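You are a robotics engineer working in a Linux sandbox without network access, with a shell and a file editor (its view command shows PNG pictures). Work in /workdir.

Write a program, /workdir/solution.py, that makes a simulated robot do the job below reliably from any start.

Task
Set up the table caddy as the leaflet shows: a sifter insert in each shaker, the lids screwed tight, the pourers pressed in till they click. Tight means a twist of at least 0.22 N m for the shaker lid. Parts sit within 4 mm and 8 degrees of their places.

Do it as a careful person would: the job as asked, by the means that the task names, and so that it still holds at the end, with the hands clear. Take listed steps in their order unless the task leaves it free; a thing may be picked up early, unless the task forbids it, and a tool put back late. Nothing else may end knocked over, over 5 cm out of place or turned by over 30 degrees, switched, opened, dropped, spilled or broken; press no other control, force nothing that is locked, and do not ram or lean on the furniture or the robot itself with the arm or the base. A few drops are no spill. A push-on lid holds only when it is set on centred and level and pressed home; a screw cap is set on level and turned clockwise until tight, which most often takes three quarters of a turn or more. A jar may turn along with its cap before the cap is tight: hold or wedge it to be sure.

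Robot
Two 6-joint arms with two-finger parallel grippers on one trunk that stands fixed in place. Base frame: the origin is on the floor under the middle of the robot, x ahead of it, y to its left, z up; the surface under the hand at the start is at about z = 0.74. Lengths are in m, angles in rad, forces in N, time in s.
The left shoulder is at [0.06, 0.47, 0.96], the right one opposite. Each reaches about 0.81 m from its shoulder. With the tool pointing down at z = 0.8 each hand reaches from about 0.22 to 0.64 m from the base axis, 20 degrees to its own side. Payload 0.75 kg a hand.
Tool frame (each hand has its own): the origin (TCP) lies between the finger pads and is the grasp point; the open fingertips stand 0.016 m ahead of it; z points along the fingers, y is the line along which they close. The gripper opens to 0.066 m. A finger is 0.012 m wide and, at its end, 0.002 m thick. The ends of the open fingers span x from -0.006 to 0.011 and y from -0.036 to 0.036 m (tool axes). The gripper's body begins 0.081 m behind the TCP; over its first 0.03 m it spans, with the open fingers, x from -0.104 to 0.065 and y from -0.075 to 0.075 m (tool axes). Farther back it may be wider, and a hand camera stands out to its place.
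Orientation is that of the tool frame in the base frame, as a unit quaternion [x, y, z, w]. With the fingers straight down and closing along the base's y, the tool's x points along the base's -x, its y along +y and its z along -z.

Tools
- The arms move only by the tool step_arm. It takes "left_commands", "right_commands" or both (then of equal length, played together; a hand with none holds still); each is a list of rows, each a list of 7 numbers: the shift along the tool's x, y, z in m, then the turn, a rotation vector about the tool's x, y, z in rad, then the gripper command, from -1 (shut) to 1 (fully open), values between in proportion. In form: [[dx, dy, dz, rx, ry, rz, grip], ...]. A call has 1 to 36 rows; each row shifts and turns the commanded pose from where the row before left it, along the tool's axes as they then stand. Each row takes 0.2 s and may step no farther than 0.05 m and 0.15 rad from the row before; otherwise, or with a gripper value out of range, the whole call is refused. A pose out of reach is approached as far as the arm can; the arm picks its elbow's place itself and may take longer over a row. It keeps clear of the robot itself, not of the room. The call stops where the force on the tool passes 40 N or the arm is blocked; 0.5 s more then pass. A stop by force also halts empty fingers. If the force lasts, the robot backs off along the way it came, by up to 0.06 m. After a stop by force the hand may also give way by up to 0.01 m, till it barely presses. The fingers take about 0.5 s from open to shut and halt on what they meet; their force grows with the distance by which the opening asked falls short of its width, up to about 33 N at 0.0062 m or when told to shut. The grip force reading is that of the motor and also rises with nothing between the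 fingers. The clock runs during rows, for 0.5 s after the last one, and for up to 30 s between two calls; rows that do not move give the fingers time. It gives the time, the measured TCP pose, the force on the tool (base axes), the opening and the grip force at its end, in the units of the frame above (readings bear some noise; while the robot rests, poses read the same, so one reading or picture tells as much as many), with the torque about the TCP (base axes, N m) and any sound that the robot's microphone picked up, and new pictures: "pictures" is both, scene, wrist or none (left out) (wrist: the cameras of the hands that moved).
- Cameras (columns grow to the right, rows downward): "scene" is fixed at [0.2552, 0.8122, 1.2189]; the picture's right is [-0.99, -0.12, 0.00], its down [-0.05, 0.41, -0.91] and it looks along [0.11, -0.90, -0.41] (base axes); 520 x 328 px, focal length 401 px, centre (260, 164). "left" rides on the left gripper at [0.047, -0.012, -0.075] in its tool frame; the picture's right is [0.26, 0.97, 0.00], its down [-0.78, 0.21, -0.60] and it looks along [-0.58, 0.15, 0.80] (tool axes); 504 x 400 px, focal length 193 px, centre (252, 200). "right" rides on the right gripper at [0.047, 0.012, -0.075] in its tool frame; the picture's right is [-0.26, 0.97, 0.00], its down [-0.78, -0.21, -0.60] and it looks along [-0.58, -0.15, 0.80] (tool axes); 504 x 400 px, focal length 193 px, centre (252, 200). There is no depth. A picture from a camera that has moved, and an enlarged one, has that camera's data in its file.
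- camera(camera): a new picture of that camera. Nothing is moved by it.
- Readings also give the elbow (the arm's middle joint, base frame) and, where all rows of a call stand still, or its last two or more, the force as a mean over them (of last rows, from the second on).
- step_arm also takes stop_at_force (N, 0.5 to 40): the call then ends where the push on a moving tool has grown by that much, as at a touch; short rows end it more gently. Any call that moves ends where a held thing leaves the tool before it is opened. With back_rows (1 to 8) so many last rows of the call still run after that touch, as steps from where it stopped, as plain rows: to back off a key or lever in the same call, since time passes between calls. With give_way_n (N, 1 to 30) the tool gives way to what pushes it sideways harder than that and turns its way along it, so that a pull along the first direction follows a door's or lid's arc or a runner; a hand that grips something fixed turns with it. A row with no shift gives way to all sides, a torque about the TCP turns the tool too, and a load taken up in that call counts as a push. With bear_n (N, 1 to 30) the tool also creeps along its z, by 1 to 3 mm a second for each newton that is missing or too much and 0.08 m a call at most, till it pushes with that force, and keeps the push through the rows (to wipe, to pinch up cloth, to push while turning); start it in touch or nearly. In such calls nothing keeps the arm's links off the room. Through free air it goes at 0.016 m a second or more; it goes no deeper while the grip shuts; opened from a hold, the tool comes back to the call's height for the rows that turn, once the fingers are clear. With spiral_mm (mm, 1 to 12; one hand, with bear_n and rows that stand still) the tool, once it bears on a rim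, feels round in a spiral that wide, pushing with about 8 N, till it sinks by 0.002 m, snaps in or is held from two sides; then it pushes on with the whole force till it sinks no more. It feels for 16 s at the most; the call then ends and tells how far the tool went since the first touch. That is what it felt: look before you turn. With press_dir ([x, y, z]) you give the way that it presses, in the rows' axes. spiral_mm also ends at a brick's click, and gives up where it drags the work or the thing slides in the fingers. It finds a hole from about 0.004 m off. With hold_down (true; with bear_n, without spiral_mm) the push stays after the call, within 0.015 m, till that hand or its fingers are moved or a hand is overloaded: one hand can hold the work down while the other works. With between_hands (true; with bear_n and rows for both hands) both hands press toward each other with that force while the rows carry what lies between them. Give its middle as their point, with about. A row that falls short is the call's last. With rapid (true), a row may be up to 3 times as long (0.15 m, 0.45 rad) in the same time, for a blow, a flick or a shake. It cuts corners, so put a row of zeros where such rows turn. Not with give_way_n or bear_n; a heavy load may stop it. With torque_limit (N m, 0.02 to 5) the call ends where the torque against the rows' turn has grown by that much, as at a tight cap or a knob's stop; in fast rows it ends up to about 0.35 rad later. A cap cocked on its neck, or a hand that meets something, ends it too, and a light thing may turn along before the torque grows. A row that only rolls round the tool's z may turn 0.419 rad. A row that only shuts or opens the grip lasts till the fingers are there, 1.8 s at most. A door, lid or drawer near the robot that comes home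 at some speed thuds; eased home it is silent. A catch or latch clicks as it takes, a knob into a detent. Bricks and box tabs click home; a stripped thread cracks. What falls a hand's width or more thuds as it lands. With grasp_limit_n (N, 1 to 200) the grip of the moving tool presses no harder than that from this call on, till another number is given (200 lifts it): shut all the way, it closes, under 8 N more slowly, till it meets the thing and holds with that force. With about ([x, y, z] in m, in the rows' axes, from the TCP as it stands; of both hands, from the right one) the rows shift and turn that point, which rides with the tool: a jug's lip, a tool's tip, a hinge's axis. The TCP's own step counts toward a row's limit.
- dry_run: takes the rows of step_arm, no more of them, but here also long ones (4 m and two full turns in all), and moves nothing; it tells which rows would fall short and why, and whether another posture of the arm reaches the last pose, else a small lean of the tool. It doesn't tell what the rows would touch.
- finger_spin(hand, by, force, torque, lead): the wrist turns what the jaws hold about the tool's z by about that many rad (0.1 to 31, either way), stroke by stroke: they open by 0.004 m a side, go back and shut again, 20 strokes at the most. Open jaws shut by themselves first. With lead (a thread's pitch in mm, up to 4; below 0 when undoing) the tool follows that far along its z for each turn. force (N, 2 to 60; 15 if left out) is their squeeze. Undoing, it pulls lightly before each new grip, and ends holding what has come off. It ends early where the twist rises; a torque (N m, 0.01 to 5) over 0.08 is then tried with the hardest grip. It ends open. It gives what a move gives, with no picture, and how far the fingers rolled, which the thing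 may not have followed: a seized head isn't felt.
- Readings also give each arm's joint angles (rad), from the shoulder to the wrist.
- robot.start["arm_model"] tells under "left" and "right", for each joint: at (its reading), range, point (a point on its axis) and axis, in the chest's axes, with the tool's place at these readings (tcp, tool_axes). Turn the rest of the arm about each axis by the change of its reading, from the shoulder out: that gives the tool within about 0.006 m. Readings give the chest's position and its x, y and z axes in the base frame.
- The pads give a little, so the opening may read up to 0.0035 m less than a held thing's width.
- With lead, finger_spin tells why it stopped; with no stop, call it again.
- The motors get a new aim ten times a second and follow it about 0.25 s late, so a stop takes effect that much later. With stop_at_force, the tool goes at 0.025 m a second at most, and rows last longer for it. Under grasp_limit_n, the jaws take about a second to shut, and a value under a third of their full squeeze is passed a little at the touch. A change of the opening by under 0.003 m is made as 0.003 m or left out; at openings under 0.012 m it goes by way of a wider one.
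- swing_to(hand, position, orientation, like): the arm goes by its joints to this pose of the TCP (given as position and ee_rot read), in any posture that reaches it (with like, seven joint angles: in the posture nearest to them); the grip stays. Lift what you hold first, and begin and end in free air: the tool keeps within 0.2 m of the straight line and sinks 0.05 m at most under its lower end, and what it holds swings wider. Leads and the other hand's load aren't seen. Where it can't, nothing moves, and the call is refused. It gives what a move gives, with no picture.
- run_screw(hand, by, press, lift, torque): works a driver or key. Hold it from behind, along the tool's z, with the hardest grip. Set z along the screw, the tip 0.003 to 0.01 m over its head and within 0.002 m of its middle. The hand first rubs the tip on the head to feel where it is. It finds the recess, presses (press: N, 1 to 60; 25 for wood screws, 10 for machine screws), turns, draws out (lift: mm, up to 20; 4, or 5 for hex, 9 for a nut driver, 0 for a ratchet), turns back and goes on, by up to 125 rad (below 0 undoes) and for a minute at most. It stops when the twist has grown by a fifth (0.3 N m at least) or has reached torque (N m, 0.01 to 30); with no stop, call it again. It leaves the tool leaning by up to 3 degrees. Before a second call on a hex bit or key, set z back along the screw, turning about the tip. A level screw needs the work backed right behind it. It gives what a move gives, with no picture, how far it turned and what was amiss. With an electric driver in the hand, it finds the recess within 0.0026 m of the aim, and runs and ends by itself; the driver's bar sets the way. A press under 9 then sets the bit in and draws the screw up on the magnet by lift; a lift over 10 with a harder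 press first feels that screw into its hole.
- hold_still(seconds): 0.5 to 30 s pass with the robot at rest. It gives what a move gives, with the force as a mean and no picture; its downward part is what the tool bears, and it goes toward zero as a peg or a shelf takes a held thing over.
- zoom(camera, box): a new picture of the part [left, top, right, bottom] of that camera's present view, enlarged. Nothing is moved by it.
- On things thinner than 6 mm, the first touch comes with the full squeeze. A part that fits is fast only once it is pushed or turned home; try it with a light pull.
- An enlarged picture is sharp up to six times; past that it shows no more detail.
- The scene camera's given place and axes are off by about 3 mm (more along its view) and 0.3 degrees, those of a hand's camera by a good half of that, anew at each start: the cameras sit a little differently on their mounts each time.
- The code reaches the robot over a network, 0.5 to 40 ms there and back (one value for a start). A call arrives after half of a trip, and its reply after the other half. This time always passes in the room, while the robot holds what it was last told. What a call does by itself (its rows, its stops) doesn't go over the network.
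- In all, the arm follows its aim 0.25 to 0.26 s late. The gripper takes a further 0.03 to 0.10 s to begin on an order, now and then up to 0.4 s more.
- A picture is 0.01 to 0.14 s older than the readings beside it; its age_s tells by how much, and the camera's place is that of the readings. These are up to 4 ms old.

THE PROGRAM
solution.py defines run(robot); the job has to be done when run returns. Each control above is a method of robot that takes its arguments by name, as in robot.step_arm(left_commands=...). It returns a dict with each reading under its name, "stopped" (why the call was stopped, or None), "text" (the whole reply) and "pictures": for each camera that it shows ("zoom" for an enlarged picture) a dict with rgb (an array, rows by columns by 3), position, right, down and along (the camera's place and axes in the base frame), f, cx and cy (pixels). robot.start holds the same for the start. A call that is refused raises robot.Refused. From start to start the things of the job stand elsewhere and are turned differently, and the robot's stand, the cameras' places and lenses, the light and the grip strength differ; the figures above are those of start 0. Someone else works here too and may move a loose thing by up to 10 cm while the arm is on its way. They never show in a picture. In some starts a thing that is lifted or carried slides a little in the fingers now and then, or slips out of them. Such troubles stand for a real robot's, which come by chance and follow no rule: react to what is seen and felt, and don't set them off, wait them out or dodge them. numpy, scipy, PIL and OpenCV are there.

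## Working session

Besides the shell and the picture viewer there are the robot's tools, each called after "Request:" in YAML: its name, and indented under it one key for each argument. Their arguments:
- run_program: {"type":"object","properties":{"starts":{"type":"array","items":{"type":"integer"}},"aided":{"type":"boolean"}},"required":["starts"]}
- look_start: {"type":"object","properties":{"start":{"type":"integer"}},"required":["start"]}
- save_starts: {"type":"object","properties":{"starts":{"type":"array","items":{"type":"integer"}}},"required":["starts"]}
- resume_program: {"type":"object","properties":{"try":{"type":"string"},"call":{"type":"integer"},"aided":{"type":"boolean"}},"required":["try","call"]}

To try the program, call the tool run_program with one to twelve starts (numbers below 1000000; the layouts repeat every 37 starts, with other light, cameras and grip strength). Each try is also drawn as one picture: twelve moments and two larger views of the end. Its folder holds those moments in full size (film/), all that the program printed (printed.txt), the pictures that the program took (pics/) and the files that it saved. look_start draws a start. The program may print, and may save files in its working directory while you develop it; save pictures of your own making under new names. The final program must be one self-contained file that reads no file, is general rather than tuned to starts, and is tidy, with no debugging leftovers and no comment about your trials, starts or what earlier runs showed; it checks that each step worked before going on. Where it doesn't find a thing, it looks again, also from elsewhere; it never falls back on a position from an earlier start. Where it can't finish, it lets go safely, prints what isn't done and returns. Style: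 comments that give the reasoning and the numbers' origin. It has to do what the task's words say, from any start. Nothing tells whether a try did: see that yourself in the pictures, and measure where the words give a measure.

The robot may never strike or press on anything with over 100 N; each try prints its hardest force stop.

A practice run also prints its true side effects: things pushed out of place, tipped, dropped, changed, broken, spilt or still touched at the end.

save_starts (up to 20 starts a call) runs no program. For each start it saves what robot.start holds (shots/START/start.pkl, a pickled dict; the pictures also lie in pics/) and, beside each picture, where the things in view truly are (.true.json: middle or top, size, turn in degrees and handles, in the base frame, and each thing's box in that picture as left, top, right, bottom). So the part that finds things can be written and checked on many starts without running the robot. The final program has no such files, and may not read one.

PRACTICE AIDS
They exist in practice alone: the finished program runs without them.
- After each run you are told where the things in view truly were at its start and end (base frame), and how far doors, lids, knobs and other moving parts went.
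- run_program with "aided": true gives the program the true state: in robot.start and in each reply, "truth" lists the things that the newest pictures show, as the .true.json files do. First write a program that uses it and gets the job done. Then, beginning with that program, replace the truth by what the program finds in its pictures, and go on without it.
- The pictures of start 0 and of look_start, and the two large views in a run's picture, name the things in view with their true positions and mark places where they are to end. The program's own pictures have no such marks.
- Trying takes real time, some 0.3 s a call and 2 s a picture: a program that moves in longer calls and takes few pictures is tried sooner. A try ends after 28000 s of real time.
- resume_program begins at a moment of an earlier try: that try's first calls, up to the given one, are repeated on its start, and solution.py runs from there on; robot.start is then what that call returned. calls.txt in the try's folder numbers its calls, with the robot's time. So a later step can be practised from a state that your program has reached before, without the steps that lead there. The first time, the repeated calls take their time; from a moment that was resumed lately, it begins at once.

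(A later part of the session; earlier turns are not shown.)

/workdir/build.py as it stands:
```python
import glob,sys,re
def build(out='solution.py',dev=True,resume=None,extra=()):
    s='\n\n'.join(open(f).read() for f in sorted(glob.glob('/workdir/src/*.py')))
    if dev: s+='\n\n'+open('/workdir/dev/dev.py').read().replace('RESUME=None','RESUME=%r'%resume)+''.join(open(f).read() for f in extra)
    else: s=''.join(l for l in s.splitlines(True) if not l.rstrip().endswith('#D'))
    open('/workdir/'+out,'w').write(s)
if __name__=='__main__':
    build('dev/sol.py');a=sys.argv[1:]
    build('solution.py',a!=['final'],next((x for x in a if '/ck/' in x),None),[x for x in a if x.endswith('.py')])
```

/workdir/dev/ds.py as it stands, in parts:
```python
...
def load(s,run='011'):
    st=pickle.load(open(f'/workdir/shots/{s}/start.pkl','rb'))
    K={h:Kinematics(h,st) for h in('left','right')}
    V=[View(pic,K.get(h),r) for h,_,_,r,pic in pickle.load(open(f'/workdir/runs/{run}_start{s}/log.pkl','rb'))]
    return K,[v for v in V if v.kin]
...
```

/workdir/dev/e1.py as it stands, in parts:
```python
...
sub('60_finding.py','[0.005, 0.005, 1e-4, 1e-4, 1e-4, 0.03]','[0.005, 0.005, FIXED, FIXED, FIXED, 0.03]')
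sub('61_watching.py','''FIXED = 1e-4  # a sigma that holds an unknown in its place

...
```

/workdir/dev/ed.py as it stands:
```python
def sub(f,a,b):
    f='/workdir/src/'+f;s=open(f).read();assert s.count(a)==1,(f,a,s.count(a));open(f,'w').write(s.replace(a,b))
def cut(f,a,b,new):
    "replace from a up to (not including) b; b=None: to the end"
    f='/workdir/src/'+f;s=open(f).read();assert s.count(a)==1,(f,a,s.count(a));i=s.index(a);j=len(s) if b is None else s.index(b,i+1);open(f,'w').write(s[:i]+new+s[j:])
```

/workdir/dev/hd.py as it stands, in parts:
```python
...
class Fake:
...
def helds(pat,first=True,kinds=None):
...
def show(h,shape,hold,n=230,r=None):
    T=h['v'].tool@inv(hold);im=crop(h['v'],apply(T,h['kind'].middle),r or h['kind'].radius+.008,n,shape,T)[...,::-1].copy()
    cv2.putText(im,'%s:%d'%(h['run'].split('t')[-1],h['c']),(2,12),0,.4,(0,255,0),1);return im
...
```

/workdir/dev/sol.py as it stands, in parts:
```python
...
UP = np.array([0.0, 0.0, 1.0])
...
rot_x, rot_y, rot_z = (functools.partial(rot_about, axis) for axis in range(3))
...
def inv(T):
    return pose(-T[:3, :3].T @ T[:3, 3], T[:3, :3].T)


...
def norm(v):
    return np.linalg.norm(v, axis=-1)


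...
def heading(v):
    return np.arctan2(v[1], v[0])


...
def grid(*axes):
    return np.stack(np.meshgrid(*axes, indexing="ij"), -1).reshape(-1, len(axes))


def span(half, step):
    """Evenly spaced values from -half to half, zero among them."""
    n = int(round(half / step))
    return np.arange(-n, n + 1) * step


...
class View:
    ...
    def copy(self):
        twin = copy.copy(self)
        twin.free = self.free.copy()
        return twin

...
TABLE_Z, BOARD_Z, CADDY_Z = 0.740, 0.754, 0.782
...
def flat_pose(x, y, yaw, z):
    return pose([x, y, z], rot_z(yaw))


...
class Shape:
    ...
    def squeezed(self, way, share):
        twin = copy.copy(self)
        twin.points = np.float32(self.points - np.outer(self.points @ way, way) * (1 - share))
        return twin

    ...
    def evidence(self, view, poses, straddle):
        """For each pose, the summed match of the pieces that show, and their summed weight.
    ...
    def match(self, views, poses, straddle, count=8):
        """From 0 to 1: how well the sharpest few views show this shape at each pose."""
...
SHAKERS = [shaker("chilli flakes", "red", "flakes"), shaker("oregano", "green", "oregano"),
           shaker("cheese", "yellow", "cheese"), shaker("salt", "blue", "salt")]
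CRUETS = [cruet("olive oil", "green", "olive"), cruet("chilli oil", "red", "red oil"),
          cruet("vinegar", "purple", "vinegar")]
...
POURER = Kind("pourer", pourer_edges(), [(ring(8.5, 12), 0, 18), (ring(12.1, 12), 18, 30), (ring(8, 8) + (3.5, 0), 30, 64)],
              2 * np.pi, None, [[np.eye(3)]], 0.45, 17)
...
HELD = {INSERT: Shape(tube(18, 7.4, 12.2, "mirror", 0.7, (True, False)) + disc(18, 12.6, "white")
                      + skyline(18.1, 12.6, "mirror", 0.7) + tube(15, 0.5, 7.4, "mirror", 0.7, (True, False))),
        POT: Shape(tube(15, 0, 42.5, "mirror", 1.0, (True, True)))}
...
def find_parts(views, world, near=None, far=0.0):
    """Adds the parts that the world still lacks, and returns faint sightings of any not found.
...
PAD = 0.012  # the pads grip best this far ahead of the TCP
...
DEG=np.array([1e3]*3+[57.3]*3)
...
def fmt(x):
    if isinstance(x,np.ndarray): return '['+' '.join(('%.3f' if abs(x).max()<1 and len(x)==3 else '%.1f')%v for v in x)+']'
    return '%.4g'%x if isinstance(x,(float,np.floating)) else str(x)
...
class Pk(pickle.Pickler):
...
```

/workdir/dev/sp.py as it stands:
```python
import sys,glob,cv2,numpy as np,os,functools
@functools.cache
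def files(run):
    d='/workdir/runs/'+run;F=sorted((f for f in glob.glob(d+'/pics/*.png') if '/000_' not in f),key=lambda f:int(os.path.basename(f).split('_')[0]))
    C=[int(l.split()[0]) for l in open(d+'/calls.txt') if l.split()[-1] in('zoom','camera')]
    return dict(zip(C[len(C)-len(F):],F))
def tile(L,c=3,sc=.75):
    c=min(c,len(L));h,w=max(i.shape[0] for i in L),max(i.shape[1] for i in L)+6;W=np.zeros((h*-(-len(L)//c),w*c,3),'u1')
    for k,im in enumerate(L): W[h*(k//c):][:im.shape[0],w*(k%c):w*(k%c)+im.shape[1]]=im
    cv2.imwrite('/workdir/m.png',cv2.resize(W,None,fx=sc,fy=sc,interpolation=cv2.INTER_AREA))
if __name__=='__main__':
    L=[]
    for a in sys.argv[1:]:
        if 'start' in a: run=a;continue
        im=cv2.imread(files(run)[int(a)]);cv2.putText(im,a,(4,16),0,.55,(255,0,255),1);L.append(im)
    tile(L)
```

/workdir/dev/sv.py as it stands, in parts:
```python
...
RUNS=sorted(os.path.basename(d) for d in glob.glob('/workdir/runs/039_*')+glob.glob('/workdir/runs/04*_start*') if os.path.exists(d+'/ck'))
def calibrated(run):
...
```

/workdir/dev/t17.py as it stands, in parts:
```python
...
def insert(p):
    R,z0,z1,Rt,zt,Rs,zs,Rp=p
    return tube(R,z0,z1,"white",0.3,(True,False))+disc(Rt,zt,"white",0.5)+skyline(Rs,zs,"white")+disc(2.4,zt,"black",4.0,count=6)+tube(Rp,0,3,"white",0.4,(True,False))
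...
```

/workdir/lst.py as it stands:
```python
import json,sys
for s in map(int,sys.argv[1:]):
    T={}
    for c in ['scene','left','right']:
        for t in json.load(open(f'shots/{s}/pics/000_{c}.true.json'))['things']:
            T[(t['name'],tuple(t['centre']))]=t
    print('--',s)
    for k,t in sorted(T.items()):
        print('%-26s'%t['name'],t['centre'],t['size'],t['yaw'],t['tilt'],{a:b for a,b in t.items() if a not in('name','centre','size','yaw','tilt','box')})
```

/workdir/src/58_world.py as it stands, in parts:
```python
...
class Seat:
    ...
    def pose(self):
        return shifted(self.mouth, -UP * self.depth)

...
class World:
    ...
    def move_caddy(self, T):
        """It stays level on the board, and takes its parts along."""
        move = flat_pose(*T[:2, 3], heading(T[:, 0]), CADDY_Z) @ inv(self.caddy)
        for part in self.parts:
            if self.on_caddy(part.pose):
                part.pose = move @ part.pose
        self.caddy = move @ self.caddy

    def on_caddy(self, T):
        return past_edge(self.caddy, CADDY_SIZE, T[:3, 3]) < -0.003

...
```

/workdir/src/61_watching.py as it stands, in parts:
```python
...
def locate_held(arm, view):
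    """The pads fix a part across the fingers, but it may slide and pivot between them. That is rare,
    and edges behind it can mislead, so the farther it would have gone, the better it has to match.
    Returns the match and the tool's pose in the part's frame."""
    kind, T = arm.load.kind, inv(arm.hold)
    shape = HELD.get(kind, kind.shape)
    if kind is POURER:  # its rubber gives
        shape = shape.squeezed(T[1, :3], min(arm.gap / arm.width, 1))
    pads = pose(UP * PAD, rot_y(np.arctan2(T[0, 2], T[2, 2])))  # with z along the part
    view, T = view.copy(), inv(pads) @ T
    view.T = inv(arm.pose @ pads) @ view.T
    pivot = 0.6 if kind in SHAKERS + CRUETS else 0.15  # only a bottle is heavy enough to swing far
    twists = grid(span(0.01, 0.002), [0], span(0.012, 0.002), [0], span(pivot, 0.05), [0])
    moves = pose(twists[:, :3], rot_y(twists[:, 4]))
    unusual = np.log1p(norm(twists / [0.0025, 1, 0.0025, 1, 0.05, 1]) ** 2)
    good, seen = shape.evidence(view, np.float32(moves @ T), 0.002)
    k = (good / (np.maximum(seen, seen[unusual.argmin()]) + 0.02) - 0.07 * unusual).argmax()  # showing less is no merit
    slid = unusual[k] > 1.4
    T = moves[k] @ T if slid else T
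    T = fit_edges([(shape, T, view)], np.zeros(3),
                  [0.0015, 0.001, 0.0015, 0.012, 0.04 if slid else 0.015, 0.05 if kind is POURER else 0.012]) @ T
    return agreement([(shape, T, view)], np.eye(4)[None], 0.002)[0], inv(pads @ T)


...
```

```bash
cd /workdir; python3 - <<'E'
import sys;sys.path.insert(0,'dev')
from ed import *
cut('58_world.py','''        move = flat_pose(*T[:2, 3]''','''    def on_caddy''','''        T = flat_pose(*T[:2, 3], heading(T[:, 0]), CADDY_Z)
        for part in self.parts:
            if self.on_caddy(part.pose):
                part.pose = T @ inv(self.caddy) @ part.pose
        self.caddy = T

''')
E
python3 build.py
cd dev; export OMP_NUM_THREADS=1 OPENBLAS_NUM_THREADS=1; cat > t34.py <<'E'
from hd import *
def scores(arm,view):
    kind, T = arm.load.kind, inv(arm.hold)
    shape = HELD.get(kind, kind.shape)
    if kind is POURER: shape = shape.squeezed(T[1, :3], min(arm.gap / arm.width, 1))
    pads = pose(UP * PAD, rot_y(np.arctan2(T[0, 2], T[2, 2])))
    view, T = view.copy(), inv(pads) @ T
    view.T = inv(arm.pose @ pads) @ view.T
    pivot = 0.6 if kind in SHAKERS + CRUETS else 0.15
    twists = grid(span(0.01, 0.002), [0], span(0.012, 0.002), [0], span(pivot, 0.05), [0])
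    moves = pose(twists[:, :3], rot_y(twists[:, 4]))
    unusual = np.log1p(norm(twists / [0.0025, 1, 0.0025, 1, 0.05, 1]) ** 2)
    good, seen = shape.evidence(view, np.float32(moves @ T), 0.002)
    s=good / (np.maximum(seen, seen[unusual.argmin()]) + 0.02)
    k=(s-.07*unusual).argmax()
    return s[k],s[unusual<=1.4].max(),unusual[k],twists[k],shape,inv(pads@moves[k]@T),seen[unusual.argmin()]
L=[];n=0
for h in helds('037,039,040',True):
    f=Fake(h['v'],h['kind'],h['hold'],h['gap'],h['w']);b,near,u,tw,shape,hold,seen=scores(f,h['v']);n+=1
    if u>1.4:
        print(h['run'][-3:],h['c'],h['kind'].name,'neck'*h['neck'],'lean %.2f best %.2f near %.2f u %.1f seen %.2f'%(h['leg']['lean'],b,near,u,seen),fmt(tw*DEG));L+=[show(h,shape,h['hold'],170),show(h,shape,hold,170)]
print(n);tile(L[:48],8,.9)
E
python3 t34.py
```

```text
t71 996 toothpicks  lean 0.15 best 0.29 near 0.25 u 1.4 seen 0.08 [4.0 0.0 2.0 0.0 0.0 0.0]
t73 1484 olive oil  lean 0.75 best 0.59 near 0.57 u 1.4 seen 0.34 [2.0 0.0 -4.0 0.0 0.0 0.0]
115 858 toothpicks  lean -0.00 best 0.38 near 0.10 u 3.4 seen 0.06 [10.0 0.0 -8.0 0.0 -5.7 0.0]
120 1012 chilli oil neck lean 0.75 best 0.58 near 0.20 u 4.6 seen 0.38 [4.0 0.0 0.0 0.0 -28.6 0.0]
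123 689 lid  lean 0.30 best 0.65 near 0.51 u 1.4 seen 0.13 [4.0 0.0 2.0 0.0 0.0 0.0]
124 1065 pourer  lean 0.45 best 0.58 near 0.46 u 2.0 seen 0.13 [-2.0 0.0 -6.0 0.0 0.0 0.0]
125 457 insert  lean 0.45 best 0.72 near 0.62 u 1.4 seen 0.13 [-4.0 0.0 -2.0 0.0 0.0 0.0]
125 690 lid  lean 0.30 best 0.81 near 0.72 u 1.4 seen 0.12 [2.0 0.0 4.0 0.0 0.0 0.0]
125 1619 vinegar neck lean 0.30 best 0.67 near 0.59 u 1.6 seen 0.35 [2.0 0.0 4.0 0.0 2.9 0.0]
126 667 insert  lean 0.60 best 0.74 near 0.68 u 1.6 seen 0.12 [2.0 0.0 -4.0 0.0 2.9 0.0]
126 773 lid  lean 0.60 best 0.66 near 0.18 u 2.3 seen 0.10 [4.0 0.0 6.0 0.0 -2.9 0.0]
126 1074 vinegar  lean -0.45 best 0.70 near 0.52 u 3.0 seen 0.11 [-4.0 0.0 -2.0 0.0 11.5 0.0]
127 934 olive oil  lean 0.30 best 0.59 near 0.39 u 2.0 seen 0.38 [6.0 0.0 2.0 0.0 0.0 0.0]
130 591 lid  lean 0.45 best 0.66 near 0.60 u 1.4 seen 0.12 [4.0 0.0 2.0 0.0 0.0 0.0]
130 742 toothpicks  lean 0.15 best 0.34 near 0.27 u 1.8 seen 0.08 [2.0 0.0 2.0 0.0 5.7 0.0]
131 886 card  lean 0.90 best 0.67 near 0.61 u 1.6 seen 0.07 [4.0 0.0 2.0 0.0 -2.9 0.0]
133 317 chilli flakes  lean 0.30 best 0.51 near 0.45 u 1.4 seen 0.36 [-2.0 0.0 -4.0 0.0 0.0 0.0]
133 443 insert  lean 1.05 best 0.62 near 0.49 u 1.6 seen 0.07 [-2.0 0.0 4.0 0.0 -2.9 0.0]
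133 926 vinegar  lean 0.30 best 0.73 near 0.65 u 1.5 seen 0.37 [0.0 0.0 -4.0 0.0 2.9 0.0]
133 981 chilli oil  lean 0.75 best 0.81 near 0.75 u 1.8 seen 0.34 [4.0 0.0 -4.0 0.0 0.0 0.0]
398
```

View /workdir/m.png

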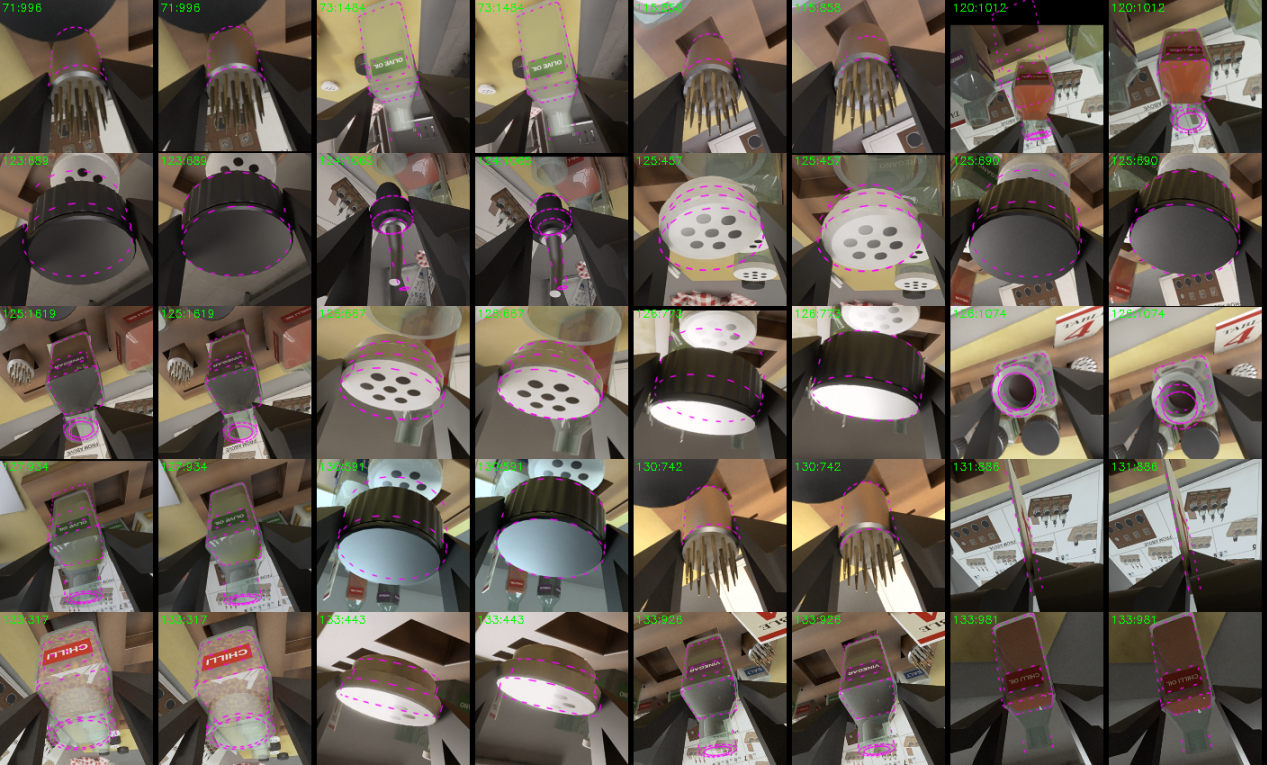

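```bash
cd /workdir; python3 - <<'E'
import sys;sys.path.insert(0,'dev')
from ed import *
cut('61_watching.py','''    k = (good / (np.maximum(seen''','''    slid = unusual''','''    match = good / (np.maximum(seen, seen[unusual.argmin()]) + 0.02)  # showing less is no merit
    plain = match > max(0.45, 2 * match[unusual < 1.4].max())
    k = np.where(plain | (unusual < 2.5), match - 0.07 * unusual, -1).argmax()
''')
E
python3 build.py; grep -E "LEG|TROUB|REFOUND|found|faint|!!|SLIDE" runs/040_start131/log.txt | awk '$1>700' | cut -c1-170; python3 lst.py 20
```

```text
702 939 LEG lid left 4.547 0.046 0.012 0.45 [0.342 0.398 0.765] None [0.370 0.018 0.782]
728 970 LEG lid right 0.246 0.046 0.012 0.3 [0.368 0.016 0.792] salt [0.539 -0.094 0.835]
795 1088 !! step_arm stopped in row 3 (right hand): the torque grew by the amount asked; the commanded pose is now the measured one None
799 1093 !! step_arm stopped in row 4 (right hand): the torque grew by the amount asked; the commanded pose is now the measured one None
806 1098 LEG toothpicks right 7.641 0.03 0.035 2.1 [0.443 -0.514 0.756] None [0.404 0.075 0.769]
831 1133 LEG toothpicks left 3.675 0.03 0.035 -0.75 [0.398 0.109 0.768] toothpicks [0.542 -0.033 0.762]
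835 1144 TROUBLE the toothpicks needs another grasp
835 1144 LEG toothpicks left 7.028 0.03 0.035 1.35 [0.399 0.101 0.767] None [0.388 0.176 0.769]
838 1151 TROUBLE the toothpicks needs another grasp
838 1151 LEG toothpicks left 3.647 0.03 0.035 -0.75 [0.398 0.108 0.767] toothpicks [0.542 -0.033 0.762]
841 1155 TROUBLE the toothpicks needs another grasp
841 1155 LEG toothpicks left 6.473 0.03 0.035 1.2 [0.397 0.108 0.766] None [0.464 0.352 0.754]
845 1163 TROUBLE the toothpicks needs another grasp
845 1163 LEG toothpicks left 3.647 0.03 0.035 -0.75 [0.398 0.107 0.766] toothpicks [0.542 -0.033 0.762]
849 1169 TROUBLE the toothpicks needs another grasp
849 1169 LEG toothpicks left 6.993 0.03 0.035 1.2 [0.395 0.102 0.765] None [0.473 -0.018 0.762]
853 1177 TROUBLE the toothpicks needs another grasp
853 1177 LEG toothpicks left 3.647 0.03 0.035 -0.75 [0.397 0.107 0.765] toothpicks [0.542 -0.033 0.762]
857 1182 TROUBLE the toothpicks needs another grasp
857 1182 LEG toothpicks left 6.513 0.03 0.035 1.2 [0.398 0.106 0.765] None [0.473 -0.018 0.762]
861 1190 TROUBLE the toothpicks needs another grasp
861 1190 LEG toothpicks left 3.647 0.03 0.035 -0.75 [0.398 0.107 0.765] toothpicks [0.542 -0.033 0.762]
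865 1196 TROUBLE the toothpicks needs another grasp
865 1196 LEG card right 5.12 0.002 0.075 0.9 [0.501 -0.350 0.809] card [0.545 0.012 0.762]
907 1244 LEG chilli oil right 0.04 0.045 0.073 0.3 [0.594 -0.230 0.818] chilli oil [0.404 -0.016 0.762]
950 1303 LEG olive oil right 1.66 0.0244 0.113 0.45 [0.642 -0.393 0.818] olive oil [0.331 -0.012 0.762]
993 1373 LEG vinegar right 13.21 0.0244 0.113 -0.75 [0.659 -0.570 0.765] vinegar [0.470 -0.018 0.762]
999 1384 TROUBLE the vinegar needs another grasp
1174 1524 found 20 []
1174 1524 LEG vinegar right 13.39 0.0244 0.113 -0.75 [0.660 -0.570 0.765] vinegar [0.470 -0.018 0.762]
1177 1536 TROUBLE the vinegar has moved
1198 1564 REFOUND vinegar [0.660 -0.570 0.763] [0.000 -0.000 -0.001] -3.044e-07
1198 1564 LEG vinegar right 14.27 0.0244 0.113 0.9 [0.660 -0.570 0.763] vinegar [0.470 -0.018 0.762]
1208 1577 TROUBLE the fingers missed the vinegar
1212 1581 LEG vinegar right 15 0.0244 0.113 -0.9 [0.660 -0.570 0.764] vinegar [0.470 -0.018 0.762]
1215 1589 TROUBLE the vinegar has moved
1236 1617 REFOUND vinegar [0.673 -0.591 0.765] [0.013 -0.021 0.002] 2.023e-07
1236 1617 LEG pourer right 1.54 0.0242 0.024 0.3 [0.424 -0.230 0.792] olive oil [0.330 -0.013 0.866]
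1262 1654 !! step_arm None snap
1283 1688 LEG pourer right 1.694 0.0242 0.024 0.15 [0.424 -0.300 0.791] chilli oil [0.400 -0.017 0.866]
1308 1713 !! step_arm None snap
-- 20
chilli flakes shaker       [0.595, 0.307, 0.793] [0.045, 0.045, 0.078] -90.0 0 {'foot_top_z': [0.754, 0.832]}
chilli oil cruet           [0.595, -0.23, 0.815] [0.045, 0.045, 0.122] -90.0 0 {'foot_top_z': [0.754, 0.876]}
hard cheese shaker         [0.595, 0.375, 0.793] [0.045, 0.045, 0.078] -90.0 0 {'foot_top_z': [0.754, 0.832]}
olive oil cruet            [0.644, -0.392, 0.815] [0.045, 0.045, 0.122] -10.0 0 {'foot_top_z': [0.754, 0.876]}
oregano shaker             [0.602, 0.155, 0.793] [0.045, 0.045, 0.078] 135.0 0 {'foot_top_z': [0.754, 0.832]}
salt shaker                [0.629, 0.234, 0.793] [0.045, 0.045, 0.078] 95.0 0 {'foot_top_z': [0.754, 0.832]}
shaker lid                 [0.345, 0.398, 0.764] [0.046, 0.046, 0.02] 116.0 0 {'foot_top_z': [0.754, 0.774]}
shaker lid                 [0.441, 0.122, 0.764] [0.046, 0.046, 0.02] 47.0 0 {'foot_top_z': [0.754, 0.774]}
sifter insert              [0.458, 0.274, 0.76] [0.036, 0.036, 0.013] -44.0 0 {'foot_top_z': [0.754, 0.767]}
sifter insert              [0.502, 0.362, 0.76] [0.036, 0.036, 0.013] -137.0 0 {'foot_top_z': [0.754, 0.767]}
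sifter insert              [0.526, 0.165, 0.76] [0.036, 0.036, 0.013] 152.0 0 {'foot_top_z': [0.754, 0.767]}
sifter insert              [0.538, 0.231, 0.76] [0.036, 0.036, 0.013] 89.0 0 {'foot_top_z': [0.754, 0.767]}
table card                 [0.503, -0.35, 0.808] [0.056, 0.002, 0.1] -90.0 2 {'foot_top_z': [0.758, 0.858]}
toothpick pot              [0.444, -0.513, 0.755] [0.03, 0.03, 0.062] 1.0 90 {'foot_top_z': [0.734, 0.776]}
vinegar cruet              [0.662, -0.564, 0.762] [0.045, 0.045, 0.122] -178.0 90 {'foot_top_z': [0.74, 0.785]}
wooden caddy block         [0.44, -0.051, 0.767] [0.29, 0.16, 0.028] 0.0 1 {'foot_top_z': [0.752, 0.782]}
```

```bash
cd /workdir; awk '$1>=806 && $1<=842' runs/040_start131/log.txt | cut -c1-150; awk '$1>=993 && $1<=1240' runs/040_start131/log.txt | grep -E "confirm|grip|at " | cut -c1-150; cd dev; python3 - <<'E'
from sp import files
print([c for c in files('040_start131') if 806<c<845 or 993<c<1001 or 1174<c<1180 or 1198<c<1218])
E
```

```text
806 1098 SEATED lid salt 0.8392 [0.1 0.4 -0.6 1.7 2.0 -0.0]
806 1098 ck cpu 37
806 1098 ck cpu 37
806 1098 ck cpu 37
806 1098 LEG toothpicks right 7.641 0.03 0.035 2.1 [0.443 -0.514 0.756] None [0.404 0.075 0.769]
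807 1102 way 2 [1.0, 1.0]
811 1109 confirm toothpicks 0.4906 [-0.8 0.0 -0.0 0.0 0.0 -0.5]
814 1112 confirm toothpicks 0.5084 [-1.1 -0.4 -1.1 0.0 -0.0 2.3]
816 1114 at [-0.5 0.0 -0.1 -0.1 -0.2 -0.3]
818 1116 grip 0.0285 0.03 [0.6 -0.7 -0.0 0.0 -0.1 0.4]
819 1117 way 2 [1.0, 1.0]
823 1126 held 0.5054 [0.8 0.2 0.1 0.0 -1.3 0.0] 0.0285
825 1128 down [1.6 0.6 0.0 -0.1 -0.0 -0.2]
831 1133 confirm toothpicks 0.5187 [-6.1 2.3 -1.2 0.0 0.0 1.7]
831 1133 ck cpu 40
831 1133 LEG toothpicks left 3.675 0.03 0.035 -0.75 [0.398 0.109 0.768] toothpicks [0.542 -0.033 0.762]
831 1133 way 1 [1.0]
832 1137 way 1 [1.0]
835 1144 confirm toothpicks 0.516 [-0.6 53.5 -1.0 0.0 0.0 178.9]
835 1144 TROUBLE the toothpicks needs another grasp
835 1144 ck cpu 40
835 1144 LEG toothpicks left 7.028 0.03 0.035 1.35 [0.399 0.101 0.767] None [0.388 0.176 0.769]
835 1144 way 1 [1.0]
838 1151 confirm toothpicks 0.4503 [-1.3 -54.8 -0.4 0.0 -0.0 178.1]
838 1151 TROUBLE the toothpicks needs another grasp
838 1151 ck cpu 43
838 1151 LEG toothpicks left 3.647 0.03 0.035 -0.75 [0.398 0.108 0.767] toothpicks [0.542 -0.033 0.762]
838 1151 way 1 [1.0]
841 1155 confirm toothpicks 0.4746 [2.3 62.2 -0.4 0.0 0.0 177.6]
841 1155 TROUBLE the toothpicks needs another grasp
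841 1155 ck cpu 43
841 1155 LEG toothpicks left 6.473 0.03 0.035 1.2 [0.397 0.108 0.766] None [0.464 0.352 0.754]
841 1155 way 2 [1.0, 1.0]
996 1381 confirm vinegar 0.243 [0.9 4.3 -0.2 0.0 -0.0 1.5]
999 1384 confirm vinegar 0.4763 [-4.4 120.3 -0.9 -0.0 -0.0 177.5]
1177 1536 confirm vinegar 0.2287 [-4.0 5.3 0.2 -0.0 0.0 -0.8]
1201 1571 confirm vinegar 0.4419 [3.8 0.5 0.5 -0.0 0.0 3.6]
1204 1573 confirm vinegar 0.4626 [0.6 -0.1 -0.2 0.0 -0.0 0.5]
1206 1575 at [0.4 -10.2 -10.2 1.5 0.1 0.6]
1208 1577 grip 0 0.0244 [1.5 -4.1 -1.6 0.3 -0.0 -0.4]
1215 1589 confirm vinegar 0.2156 [0.9 96.7 -0.4 0.0 0.0 -177.4]
1239 1624 confirm pourer 0.6529 [-1.3 -0.3 1.1 -0.0 -0.0 -0.1]
[811, 814, 823, 831, 835, 838, 841, 996, 999, 1177, 1201, 1204, 1215]
```

```bash
cd /workdir/dev; python3 sp.py 040_start131 811 831 835 838 996 999 1177 1204 1215; cat sp.py
```

```text
import sys,glob,cv2,numpy as np,os,functools
@functools.cache
def files(run):
    d='/workdir/runs/'+run;F=sorted((f for f in glob.glob(d+'/pics/*.png') if '/000_' not in f),key=lambda f:int(os.path.basename(f).split('_')[0]))
    C=[int(l.split()[0]) for l in open(d+'/calls.txt') if l.split()[-1] in('zoom','camera')]
    return dict(zip(C[len(C)-len(F):],F))
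def tile(L,c=3,sc=.75):
    c=min(c,len(L));h,w=max(i.shape[0] for i in L),max(i.shape[1] for i in L)+6;W=np.zeros((h*-(-len(L)//c),w*c,3),'u1')
    for k,im in enumerate(L): W[h*(k//c):][:im.shape[0],w*(k%c):w*(k%c)+im.shape[1]]=im
    cv2.imwrite('/workdir/m.png',cv2.resize(W,None,fx=sc,fy=sc,interpolation=cv2.INTER_AREA))
if __name__=='__main__':
    L=[]
    for a in sys.argv[1:]:
        if 'start' in a: run=a;continue
        im=cv2.imread(files(run)[int(a)]);cv2.putText(im,a,(4,16),0,.55,(255,0,255),1);L.append(im)
    tile(L)
```

View /workdir/m.png

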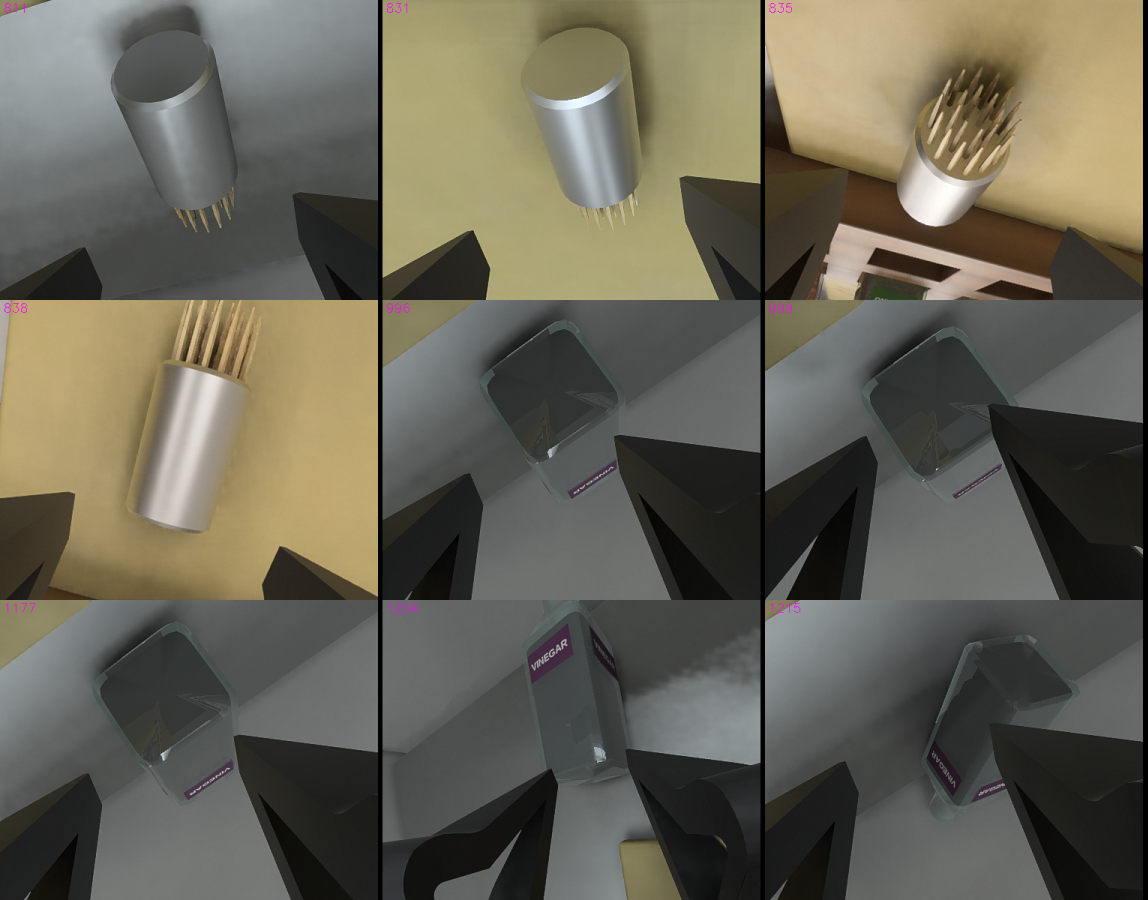

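```bash
cd /workdir; cat lst.py; python3 - <<'E'
import json,glob
for s in range(37):
    T={}
    for f in glob.glob(f'shots/{s}/pics/*.true.json'):
        j=json.load(open(f))
        for t in (j if isinstance(j,list) else j.get('things',j)):
            T[(t['name'],tuple(t.get('middle',t.get('top'))))]=t
    o=[]
    for (n,m),t in T.items():
        tilt=t.get('tilt_deg',t.get('tilt',0))
        if tilt>8 or (t.get('foot_top_z',[1])[0]<0.745 and 'caddy' not in n): o.append('%s(%.2f,%.2f,%.3f)y%d t%d'%(n.replace(' shaker','').replace(' cruet','').replace('shaker ',''),*m,t.get('turn_deg',t.get('turn',0)),tilt))
    print(s,'; '.join(o))
E
```

```text
import json,sys
for s in map(int,sys.argv[1:]):
    T={}
    for c in ['scene','left','right']:
        for t in json.load(open(f'shots/{s}/pics/000_{c}.true.json'))['things']:
            T[(t['name'],tuple(t['centre']))]=t
    print('--',s)
    for k,t in sorted(T.items()):
        print('%-26s'%t['name'],t['centre'],t['size'],t['yaw'],t['tilt'],{a:b for a,b in t.items() if a not in('name','centre','size','yaw','tilt','box')})Traceback (most recent call last):
  File "<stdin>", line 7, in <module>
TypeError: 'NoneType' object is not iterable
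```

```bash
cd /workdir/dev; cat tplan.py sv.py; cat viz.py | head -40
```

```text
from viz import *
import os,time,warnings;warnings.simplefilter('ignore')
NAMES={'chilli flakes':'chilli flakes shaker','oregano':'oregano','cheese':'cheese','salt':'salt','olive oil':'olive','chilli oil':'chilli oil','vinegar':'vinegar','insert':'insert','lid':'lid','toothpicks':'pot','card':'card'}
def synth(s):
    TR=truth(s);card=[x for x in TR if 'card' in x['name']];c=flat_pose(*TR[0]['centre'][:2],np.radians(TR[0]['yaw']),CADDY_Z)
    if not card: return None
    cp=np.array(card[0]['centre'] if card else [0,0,0]);b=flat_pose(cp[0]-.007,cp[1]+.33,0,BOARD_Z);W=World(b,c);W.tray=b@pose([-.031,-.28,.004]);W.leaflet=b@pose([.205,0,-.014])
    for x in TR[1:]:
        kind=[k for k in WANTED if NAMES.get(k.name,'xx') in x['name']][0];p=np.array(x['centre']);t=np.radians(x['tilt'] if x['tilt']>4 else 0)
        l=apply(inv(b),p);out=(np.pi*(l[0]<0)) if abs(l[0])-.16>abs(l[1])-.44 else np.sign(l[1])*np.pi/2
        R=rot_z(np.radians(x['yaw'])) if not t else rot_z(out)@rot_y(t)@rot_z(np.pi/4*(abs(p[2]-.768)<.002))
        W.parts.append(Part(kind,pose(p-R@kind.middle,R)))
    for y in(-.07,0,.07): W.parts.append(Part(POURER,W.tray@pose([-.046,y,0],rot_z(-np.pi/2))))
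    for T in put_downs(W,W.heights(),LID):
        if len(W.of(LID))<4 and T[1,3]>b[1,3]+.2 and all(norm(T[:3,3]-q.middle)>.06 for q in W.parts): W.parts.append(Part(LID,T))
    return W
def real(s):
    b,c,t,l,F=pickle.load(open(f'found{s}.pkl','rb'));W=World(b,c);W.tray=t;W.leaflet=l;W.parts=[Part(KN[n],pose(T[:3,3],t[:3,:3]@rot_z(-np.pi/2)) if n=='pourer' else T) for n,T in F];return W
if __name__=='__main__':
  st=pickle.load(open('/workdir/shots/0/start.pkl','rb'));arms=[Kinematics(h,st) for h in('left','right')]
  for s in map(int,sys.argv[1:]):
    W=real(s) if s>36 else synth(s);t=time.process_time();out=[]
    if W is None: continue
    W.holders=[(p.kind,p.pose) for p in W.of(CARD,POURER)]
    for seats in W.steps:
        k=seats[0].kind
        if k in(SHAKERS[0],POT):
            sl=slide_plan(W,arms)
            if sl: out.append('SLIDE%s%s'%(k.name[0],(sl[0][:2]*1e3).round()));W.move_caddy(shifted(W.caddy,sl[0]))
        for it in range(14):
            pairs=[(p,q) for q in seats if not(q.occupant and q.occupant.done) for p in W.of(q.kind) if not p.done]
            if not pairs: break
            leg=Planner(W,arms).next_leg(pairs)
            if not leg: 
                P=Planner(W,arms);p,q=pairs[0];E=Heights([],-9);f=lambda T:grasp_efforts(arms,E,p.kind,T[None])[0].min((1,2)).round(0)
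                out.append(f'\n   STUCK {p.kind.name} {p.middle} take {P.taking(p)[0].min(1).round(0)} {f(p.pose)} put {q.pose[:3,3]} {P.seating(q)[0].min(1).round(0)} {f(q.pose)}')
                for p,q in pairs:
                    if not p.done and not q.occupant: p.pose=q.pose;p.seat=q;p.done=True
                break
            p=leg.part;p.pose=leg.goal;p.seat=leg.seat;p.done=bool(leg.seat) and (k is not POURER or norm(leg.goal[:3,0]-W.caddy[:3,0])<.01)
            lean=np.arctan2(-leg.hold[2,0],-leg.hold[2,2]);z=apply(leg.hold,UP*PAD)[2]
            if leg.cost>float(os.environ.get('C',3.5)):out.append('%s%s:%s%.0f(w%d,z%d,l%.1f)%s'%(p.kind.name[:2],p.kind.name[-1],leg.arm.name[0].upper(),leg.cost,leg.width*1e3,z*1e3,lean,'' if p.done else '>c' if leg.goal[2,3]>.76 and not .1>leg.goal[2,2] else '>' if leg.goal[2,2]>.9 else '>_'))
    print(s,'c %.2f %.2f %d'%(*W.caddy[:2,3],np.degrees(heading(W.caddy[:,1]))),'%ds'%(time.process_time()-t),*out,flush=True)
from rp import *
import glob
def survey(run,fresh=True):
    job=ck(run,260);F=files(run);C=[c for c in F if c<=164];V=[]
    for a in job.arms:
        if fresh: a.errors=np.zeros_like(a.errors)
    for i,c in enumerate(C): V.append(vw(run,c,job.arms[i>=48],.066))
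    return job,V
RUNS=sorted(os.path.basename(d) for d in glob.glob('/workdir/runs/039_*')+glob.glob('/workdir/runs/04*_start*') if os.path.exists(d+'/ck'))
def calibrated(run):
    job,V=survey(run,False);f=f'/workdir/dev/cal_{run}.pkl'
    if os.path.exists(f):
        e,c,b=pickle.load(open(f,'rb'))
        for a,x in zip(job.arms,e): a.errors=x
        for v in V: v.T=v.true_pose()
    else: c,b=job.world.first_caddy,job.world.board
    W=World(b,c);W.tray=find_tray(V[::3],W);W.leaflet=find_leaflet(V[::3],W)
    return job,V,W
def later(run,job,a,b):
    out=[]
    for c,f in files(run).items():
        if a<c<=b:
            p=json.load(open(f[:-3]+'json'));arm=job.arms[int(p.get('of',p.get('camera',''))=='right')] if 0 else None
            vs=[vw(run,c,k,.066) for k in job.arms if np.isfinite(k.inverse(camera_pose(p)@inv(k.mount))).all()]
            name=p.get('camera')
            out.append(next((v for v in vs if v.kin.name==name),vs[0]))
    return out
from ds import *
def crop(v,p,r,n=180,shape=None,T=None,col=(255,0,255)):
    uv=v.project(p);k=n/2/(r/v.pixel_size(p))
    M=np.array([[k,0,n/2-k*uv[0]],[0,k,n/2-k*uv[1]]]);im=cv2.warpAffine(v.rgb,M,(n,n),flags=cv2.INTER_CUBIC)
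    if shape is not None:
        w=shape.showing(apply(inv(T),v.eye)[None])[0]>.2
        A,B=(v.project(apply(T,shape.points[w]+s*shape.along[w]))*k+M[:,2] for s in(-.0012,.0012))
        for a,b in zip(A,B): cv2.line(im,tuple(np.clip(a*8,-9e3,9e3).astype(int)),tuple(np.clip(b*8,-9e3,9e3).astype(int)),col,1,cv2.LINE_AA,3)
    return im
def best(V,p,n=8):
    near=[v for v,g in zip(V,sharpest(V,p[None],n)) if g[0]];near.sort(key=lambda v:norm(p-v.eye)/v.f);return near
KN={k.name:k for k in WANTED}
```

```bash
cd /workdir; python3 - <<'E'
import json,glob
for s in range(37):
    T={}
    for c in ['scene','left','right']:
        for t in json.load(open(f'shots/{s}/pics/000_{c}.true.json'))['things']:
            T[(t['name'],tuple(t['centre']))]=t
    o=[]
    for (n,m),t in T.items():
        if t['tilt']>8 or (t.get('foot_top_z',[1])[0]<0.745 and 'caddy' not in n): o.append('%s(%.2f,%.2f,%.3f)y%d t%d'%(n.replace(' shaker','').replace(' cruet','').replace('shaker ',''),*m,t['yaw'],t['tilt']))
    if o: print(s,'; '.join(o))
E
```

```text
0 chilli oil(0.56,-0.60,0.762)y-91 t90; toothpick pot(0.51,-0.27,0.787)y-31 t31; lid(0.28,-0.03,0.760)y131 t31
1 lid(0.31,0.43,0.759)y-138 t27
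2 salt(0.65,0.26,0.762)y0 t90
3 sifter insert(0.69,0.26,0.754)y-15 t50; olive oil(0.47,-0.55,0.768)y-179 t90; vinegar(0.80,-0.31,0.762)y2 t90
4 sifter insert(0.28,0.29,0.754)y165 t44; chilli oil(0.70,-0.23,0.762)y-76 t90
5 lid(0.28,-0.06,0.761)y166 t33
6 hard cheese(0.67,0.30,0.768)y93 t90
7 salt(0.76,0.26,0.762)y-177 t90; chilli oil(0.69,-0.55,0.768)y179 t90
8 salt(0.72,0.39,0.762)y3 t90; chilli oil(0.44,-0.54,0.768)y-180 t90; toothpick pot(0.63,-0.51,0.755)y0 t90
9 sifter insert(0.61,0.19,0.754)y13 t45; salt(0.67,0.25,0.762)y72 t90; chilli oil(0.69,-0.37,0.762)y-6 t90
11 sifter insert(0.28,0.32,0.754)y18 t49; toothpick pot(0.46,-0.56,0.755)y11 t90
12 lid(0.38,0.18,0.761)y-116 t34
13 lid(0.33,0.03,0.761)y-120 t33
14 sifter insert(0.61,0.23,0.754)y114 t48; olive oil(0.59,-0.67,0.762)y129 t90
15 olive oil(0.70,-0.33,0.762)y84 t90; lid(0.62,0.28,0.759)y-60 t28
16 sifter insert(0.27,0.15,0.753)y52 t39; chilli oil(0.71,-0.27,0.762)y101 t90
17 sifter insert(0.61,0.37,0.754)y-48 t46; lid(0.28,0.05,0.761)y99 t33
18 sifter insert(0.28,0.16,0.754)y82 t47
19 lid(0.28,-0.04,0.761)y64 t34
20 vinegar(0.66,-0.56,0.762)y-178 t90; toothpick pot(0.44,-0.51,0.755)y1 t90
21 hard cheese(0.68,0.32,0.762)y-106 t90
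22 sifter insert(0.62,0.28,0.753)y98 t40; chilli oil(0.58,-0.56,0.762)y67 t90
23 sifter insert(0.33,0.29,0.755)y96 t54
24 olive oil(0.44,-0.57,0.762)y66 t90; vinegar(0.75,-0.37,0.762)y-95 t90
25 hard cheese(0.67,0.37,0.768)y-87 t90; vinegar(0.53,-0.56,0.762)y-166 t90; lid(0.27,0.17,0.759)y125 t28
26 hard cheese(0.66,0.27,0.762)y11 t90; sifter insert(0.28,0.15,0.754)y82 t49
27 olive oil(0.48,-0.60,0.768)y179 t90; toothpick pot(0.70,-0.40,0.755)y87 t90; lid(0.32,0.21,0.759)y-146 t27
28 chilli oil(0.76,-0.36,0.762)y-46 t90; vinegar(0.56,-0.66,0.762)y144 t90; toothpick pot(0.70,-0.50,0.755)y-94 t90
29 vinegar(0.70,-0.34,0.762)y-84 t90
30 lid(0.27,0.27,0.759)y168 t27
31 hard cheese(0.68,0.14,0.762)y-131 t90; olive oil(0.70,-0.51,0.762)y-85 t90
33 lid(0.37,-0.13,0.759)y-130 t27
34 hard cheese(0.66,0.30,0.762)y-100 t90; chilli oil(0.70,-0.43,0.762)y-78 t90
35 vinegar(0.70,-0.32,0.762)y-156 t90; toothpick pot(0.53,-0.24,0.769)y96 t90
36 sifter insert(0.61,0.33,0.754)y100 t44; sifter insert(0.61,0.40,0.754)y138 t45; olive oil(0.37,-0.56,0.762)y-144 t90; chilli oil(0.71,-0.50,0.762)y114 t90
```

```bash
cd /workdir/dev; export OMP_NUM_THREADS=1 OPENBLAS_NUM_THREADS=1; cat ds.py | head -60; cat > t35.py <<'E'
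from sv import *
import time
for run in RUNS[int(sys.argv[1])::2]:
    if run[:3]=='041': continue
    t=time.time();job,V,W=calibrated(run);faint=find_parts(V,W)
    sol.Pk(open(f'w_{run}.pkl','wb')).dump(W)
    print(run,len(W.parts),[k.name for k in W.lacking],[(round(m,2),k.name,fmt(p)) for m,k,p in faint[:3]],'%.0f'%(time.time()-t),flush=True)
E
python3 t35.py 0 > o1 2>&1 & python3 t35.py 1 > o2 2>&1; wait; cat o1 o2
```

```text
import pickle,json,sys
sys.path.insert(0,'/workdir');import build;build.build('dev/sol.py')
from sol import *
from PIL import Image
np.set_printoptions(precision=3,suppress=True,linewidth=200)
STARTS=[1,2,4,6,7,8,9,11,27,28,31,35]
def load(s,run='011'):
    st=pickle.load(open(f'/workdir/shots/{s}/start.pkl','rb'))
    K={h:Kinematics(h,st) for h in('left','right')}
    V=[View(pic,K.get(h),r) for h,_,_,r,pic in pickle.load(open(f'/workdir/runs/{run}_start{s}/log.pkl','rb'))]
    return K,[v for v in V if v.kin]
def truth(s): return json.load(open(f'/workdir/shots/{s}/pics/000_scene.true.json'))['things']
def mont(ims,cols=4,sc=1,f='/workdir/m.png'):
    ims=[cv2.resize(i,None,fx=sc,fy=sc,interpolation=cv2.INTER_AREA if sc<1 else cv2.INTER_CUBIC) for i in ims]
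    h=max(i.shape[0] for i in ims);w=max(i.shape[1] for i in ims);W=np.zeros((h*-(-len(ims)//cols),w*min(cols,len(ims)),3),'u1')
    for k,i in enumerate(ims): W[h*(k//cols):][:i.shape[0],w*(k%cols):w*(k%cols)+i.shape[1]]=i if i.ndim==3 else i[...,None]
    Image.fromarray(W).save(f)
def loadc(s):
    K,V=load(s);e,c,b=pickle.load(open(f'/workdir/dev/cal{s}.pkl','rb'))
    for h in K:K[h].errors=e[h];K[h].cast=colour_cast([v.rgb for v in V if v.kin is K[h]])
    V=[v for v in V if v.kin]
    for v in V:v.T=v.true_pose()
    return K,V,c,b
import glob
STARTS2=[37,40,45,46,51,57,61,62,64,65,71,73]
def load2(s,run='034'):
    d=f'/workdir/runs/{run}_start{s}';st,L=pickle.load(open(d+'/log.pkl','rb'));F=[f for f in sorted(glob.glob(d+'/pics/*.png')) if '/000_' not in f];assert len(F)==len(L)
    K={h:Kinematics(h,st) for h in('left','right')}
    return K,[View({**p,'rgb':np.array(Image.open(f).convert('RGB'))},K[h],r) for f,(h,p,r) in zip(F,L)]
def loadc2(s):
    K,V=load2(s);e,c,b=pickle.load(open(f'/workdir/dev/cal{s}.pkl','rb'))
    for h in K:K[h].errors=e[h];K[h].cast=colour_cast([v.rgb for v in V[::3] if v.kin is K[h]])
    for v in V:v.T=v.true_pose()
    return K,V,c,b
039_start111 20 [] [] 9
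039_start113 20 [] [] 9
039_start115 19 ['chilli oil'] [(np.float64(0.95), 'chilli oil', '[0.702 -0.236 0.764]'), (np.float64(0.61), 'chilli oil', '[0.700 -0.099 0.775]'), (np.float64(0.55), 'chilli oil', '[0.694 -0.150 0.774]')] 9
039_start117 20 [] [] 10
039_start119 20 [] [] 13
039_start121 20 [] [] 8
040_start123 20 [] [] 8
040_start125 20 [] [] 10
040_start127 20 [] [] 10
040_start129 20 [] [] 8
040_start131 20 [] [] 12
040_start133 20 [] [] 9
039_start112 19 ['toothpicks'] [(np.float64(0.88), 'toothpicks', '[0.425 -0.274 0.790]'), (np.float64(0.84), 'toothpicks', '[0.692 -0.165 0.773]'), (np.float64(0.84), 'toothpicks', '[0.446 -0.340 0.793]')] 12
039_start114 20 [] [] 10
039_start116 20 [] [] 8
039_start118 20 [] [] 10
039_start120 20 [] [] 9
039_start122 20 [] [] 11
040_start124 20 [] [] 10
040_start126 19 ['olive oil'] [(np.float64(0.77), 'olive oil', '[0.700 -0.338 0.764]')] 9
040_start128 20 [] [] 8
040_start130 20 [] [] 7
040_start132 20 [] [] 8
040_start134 20 [] [] 8
```

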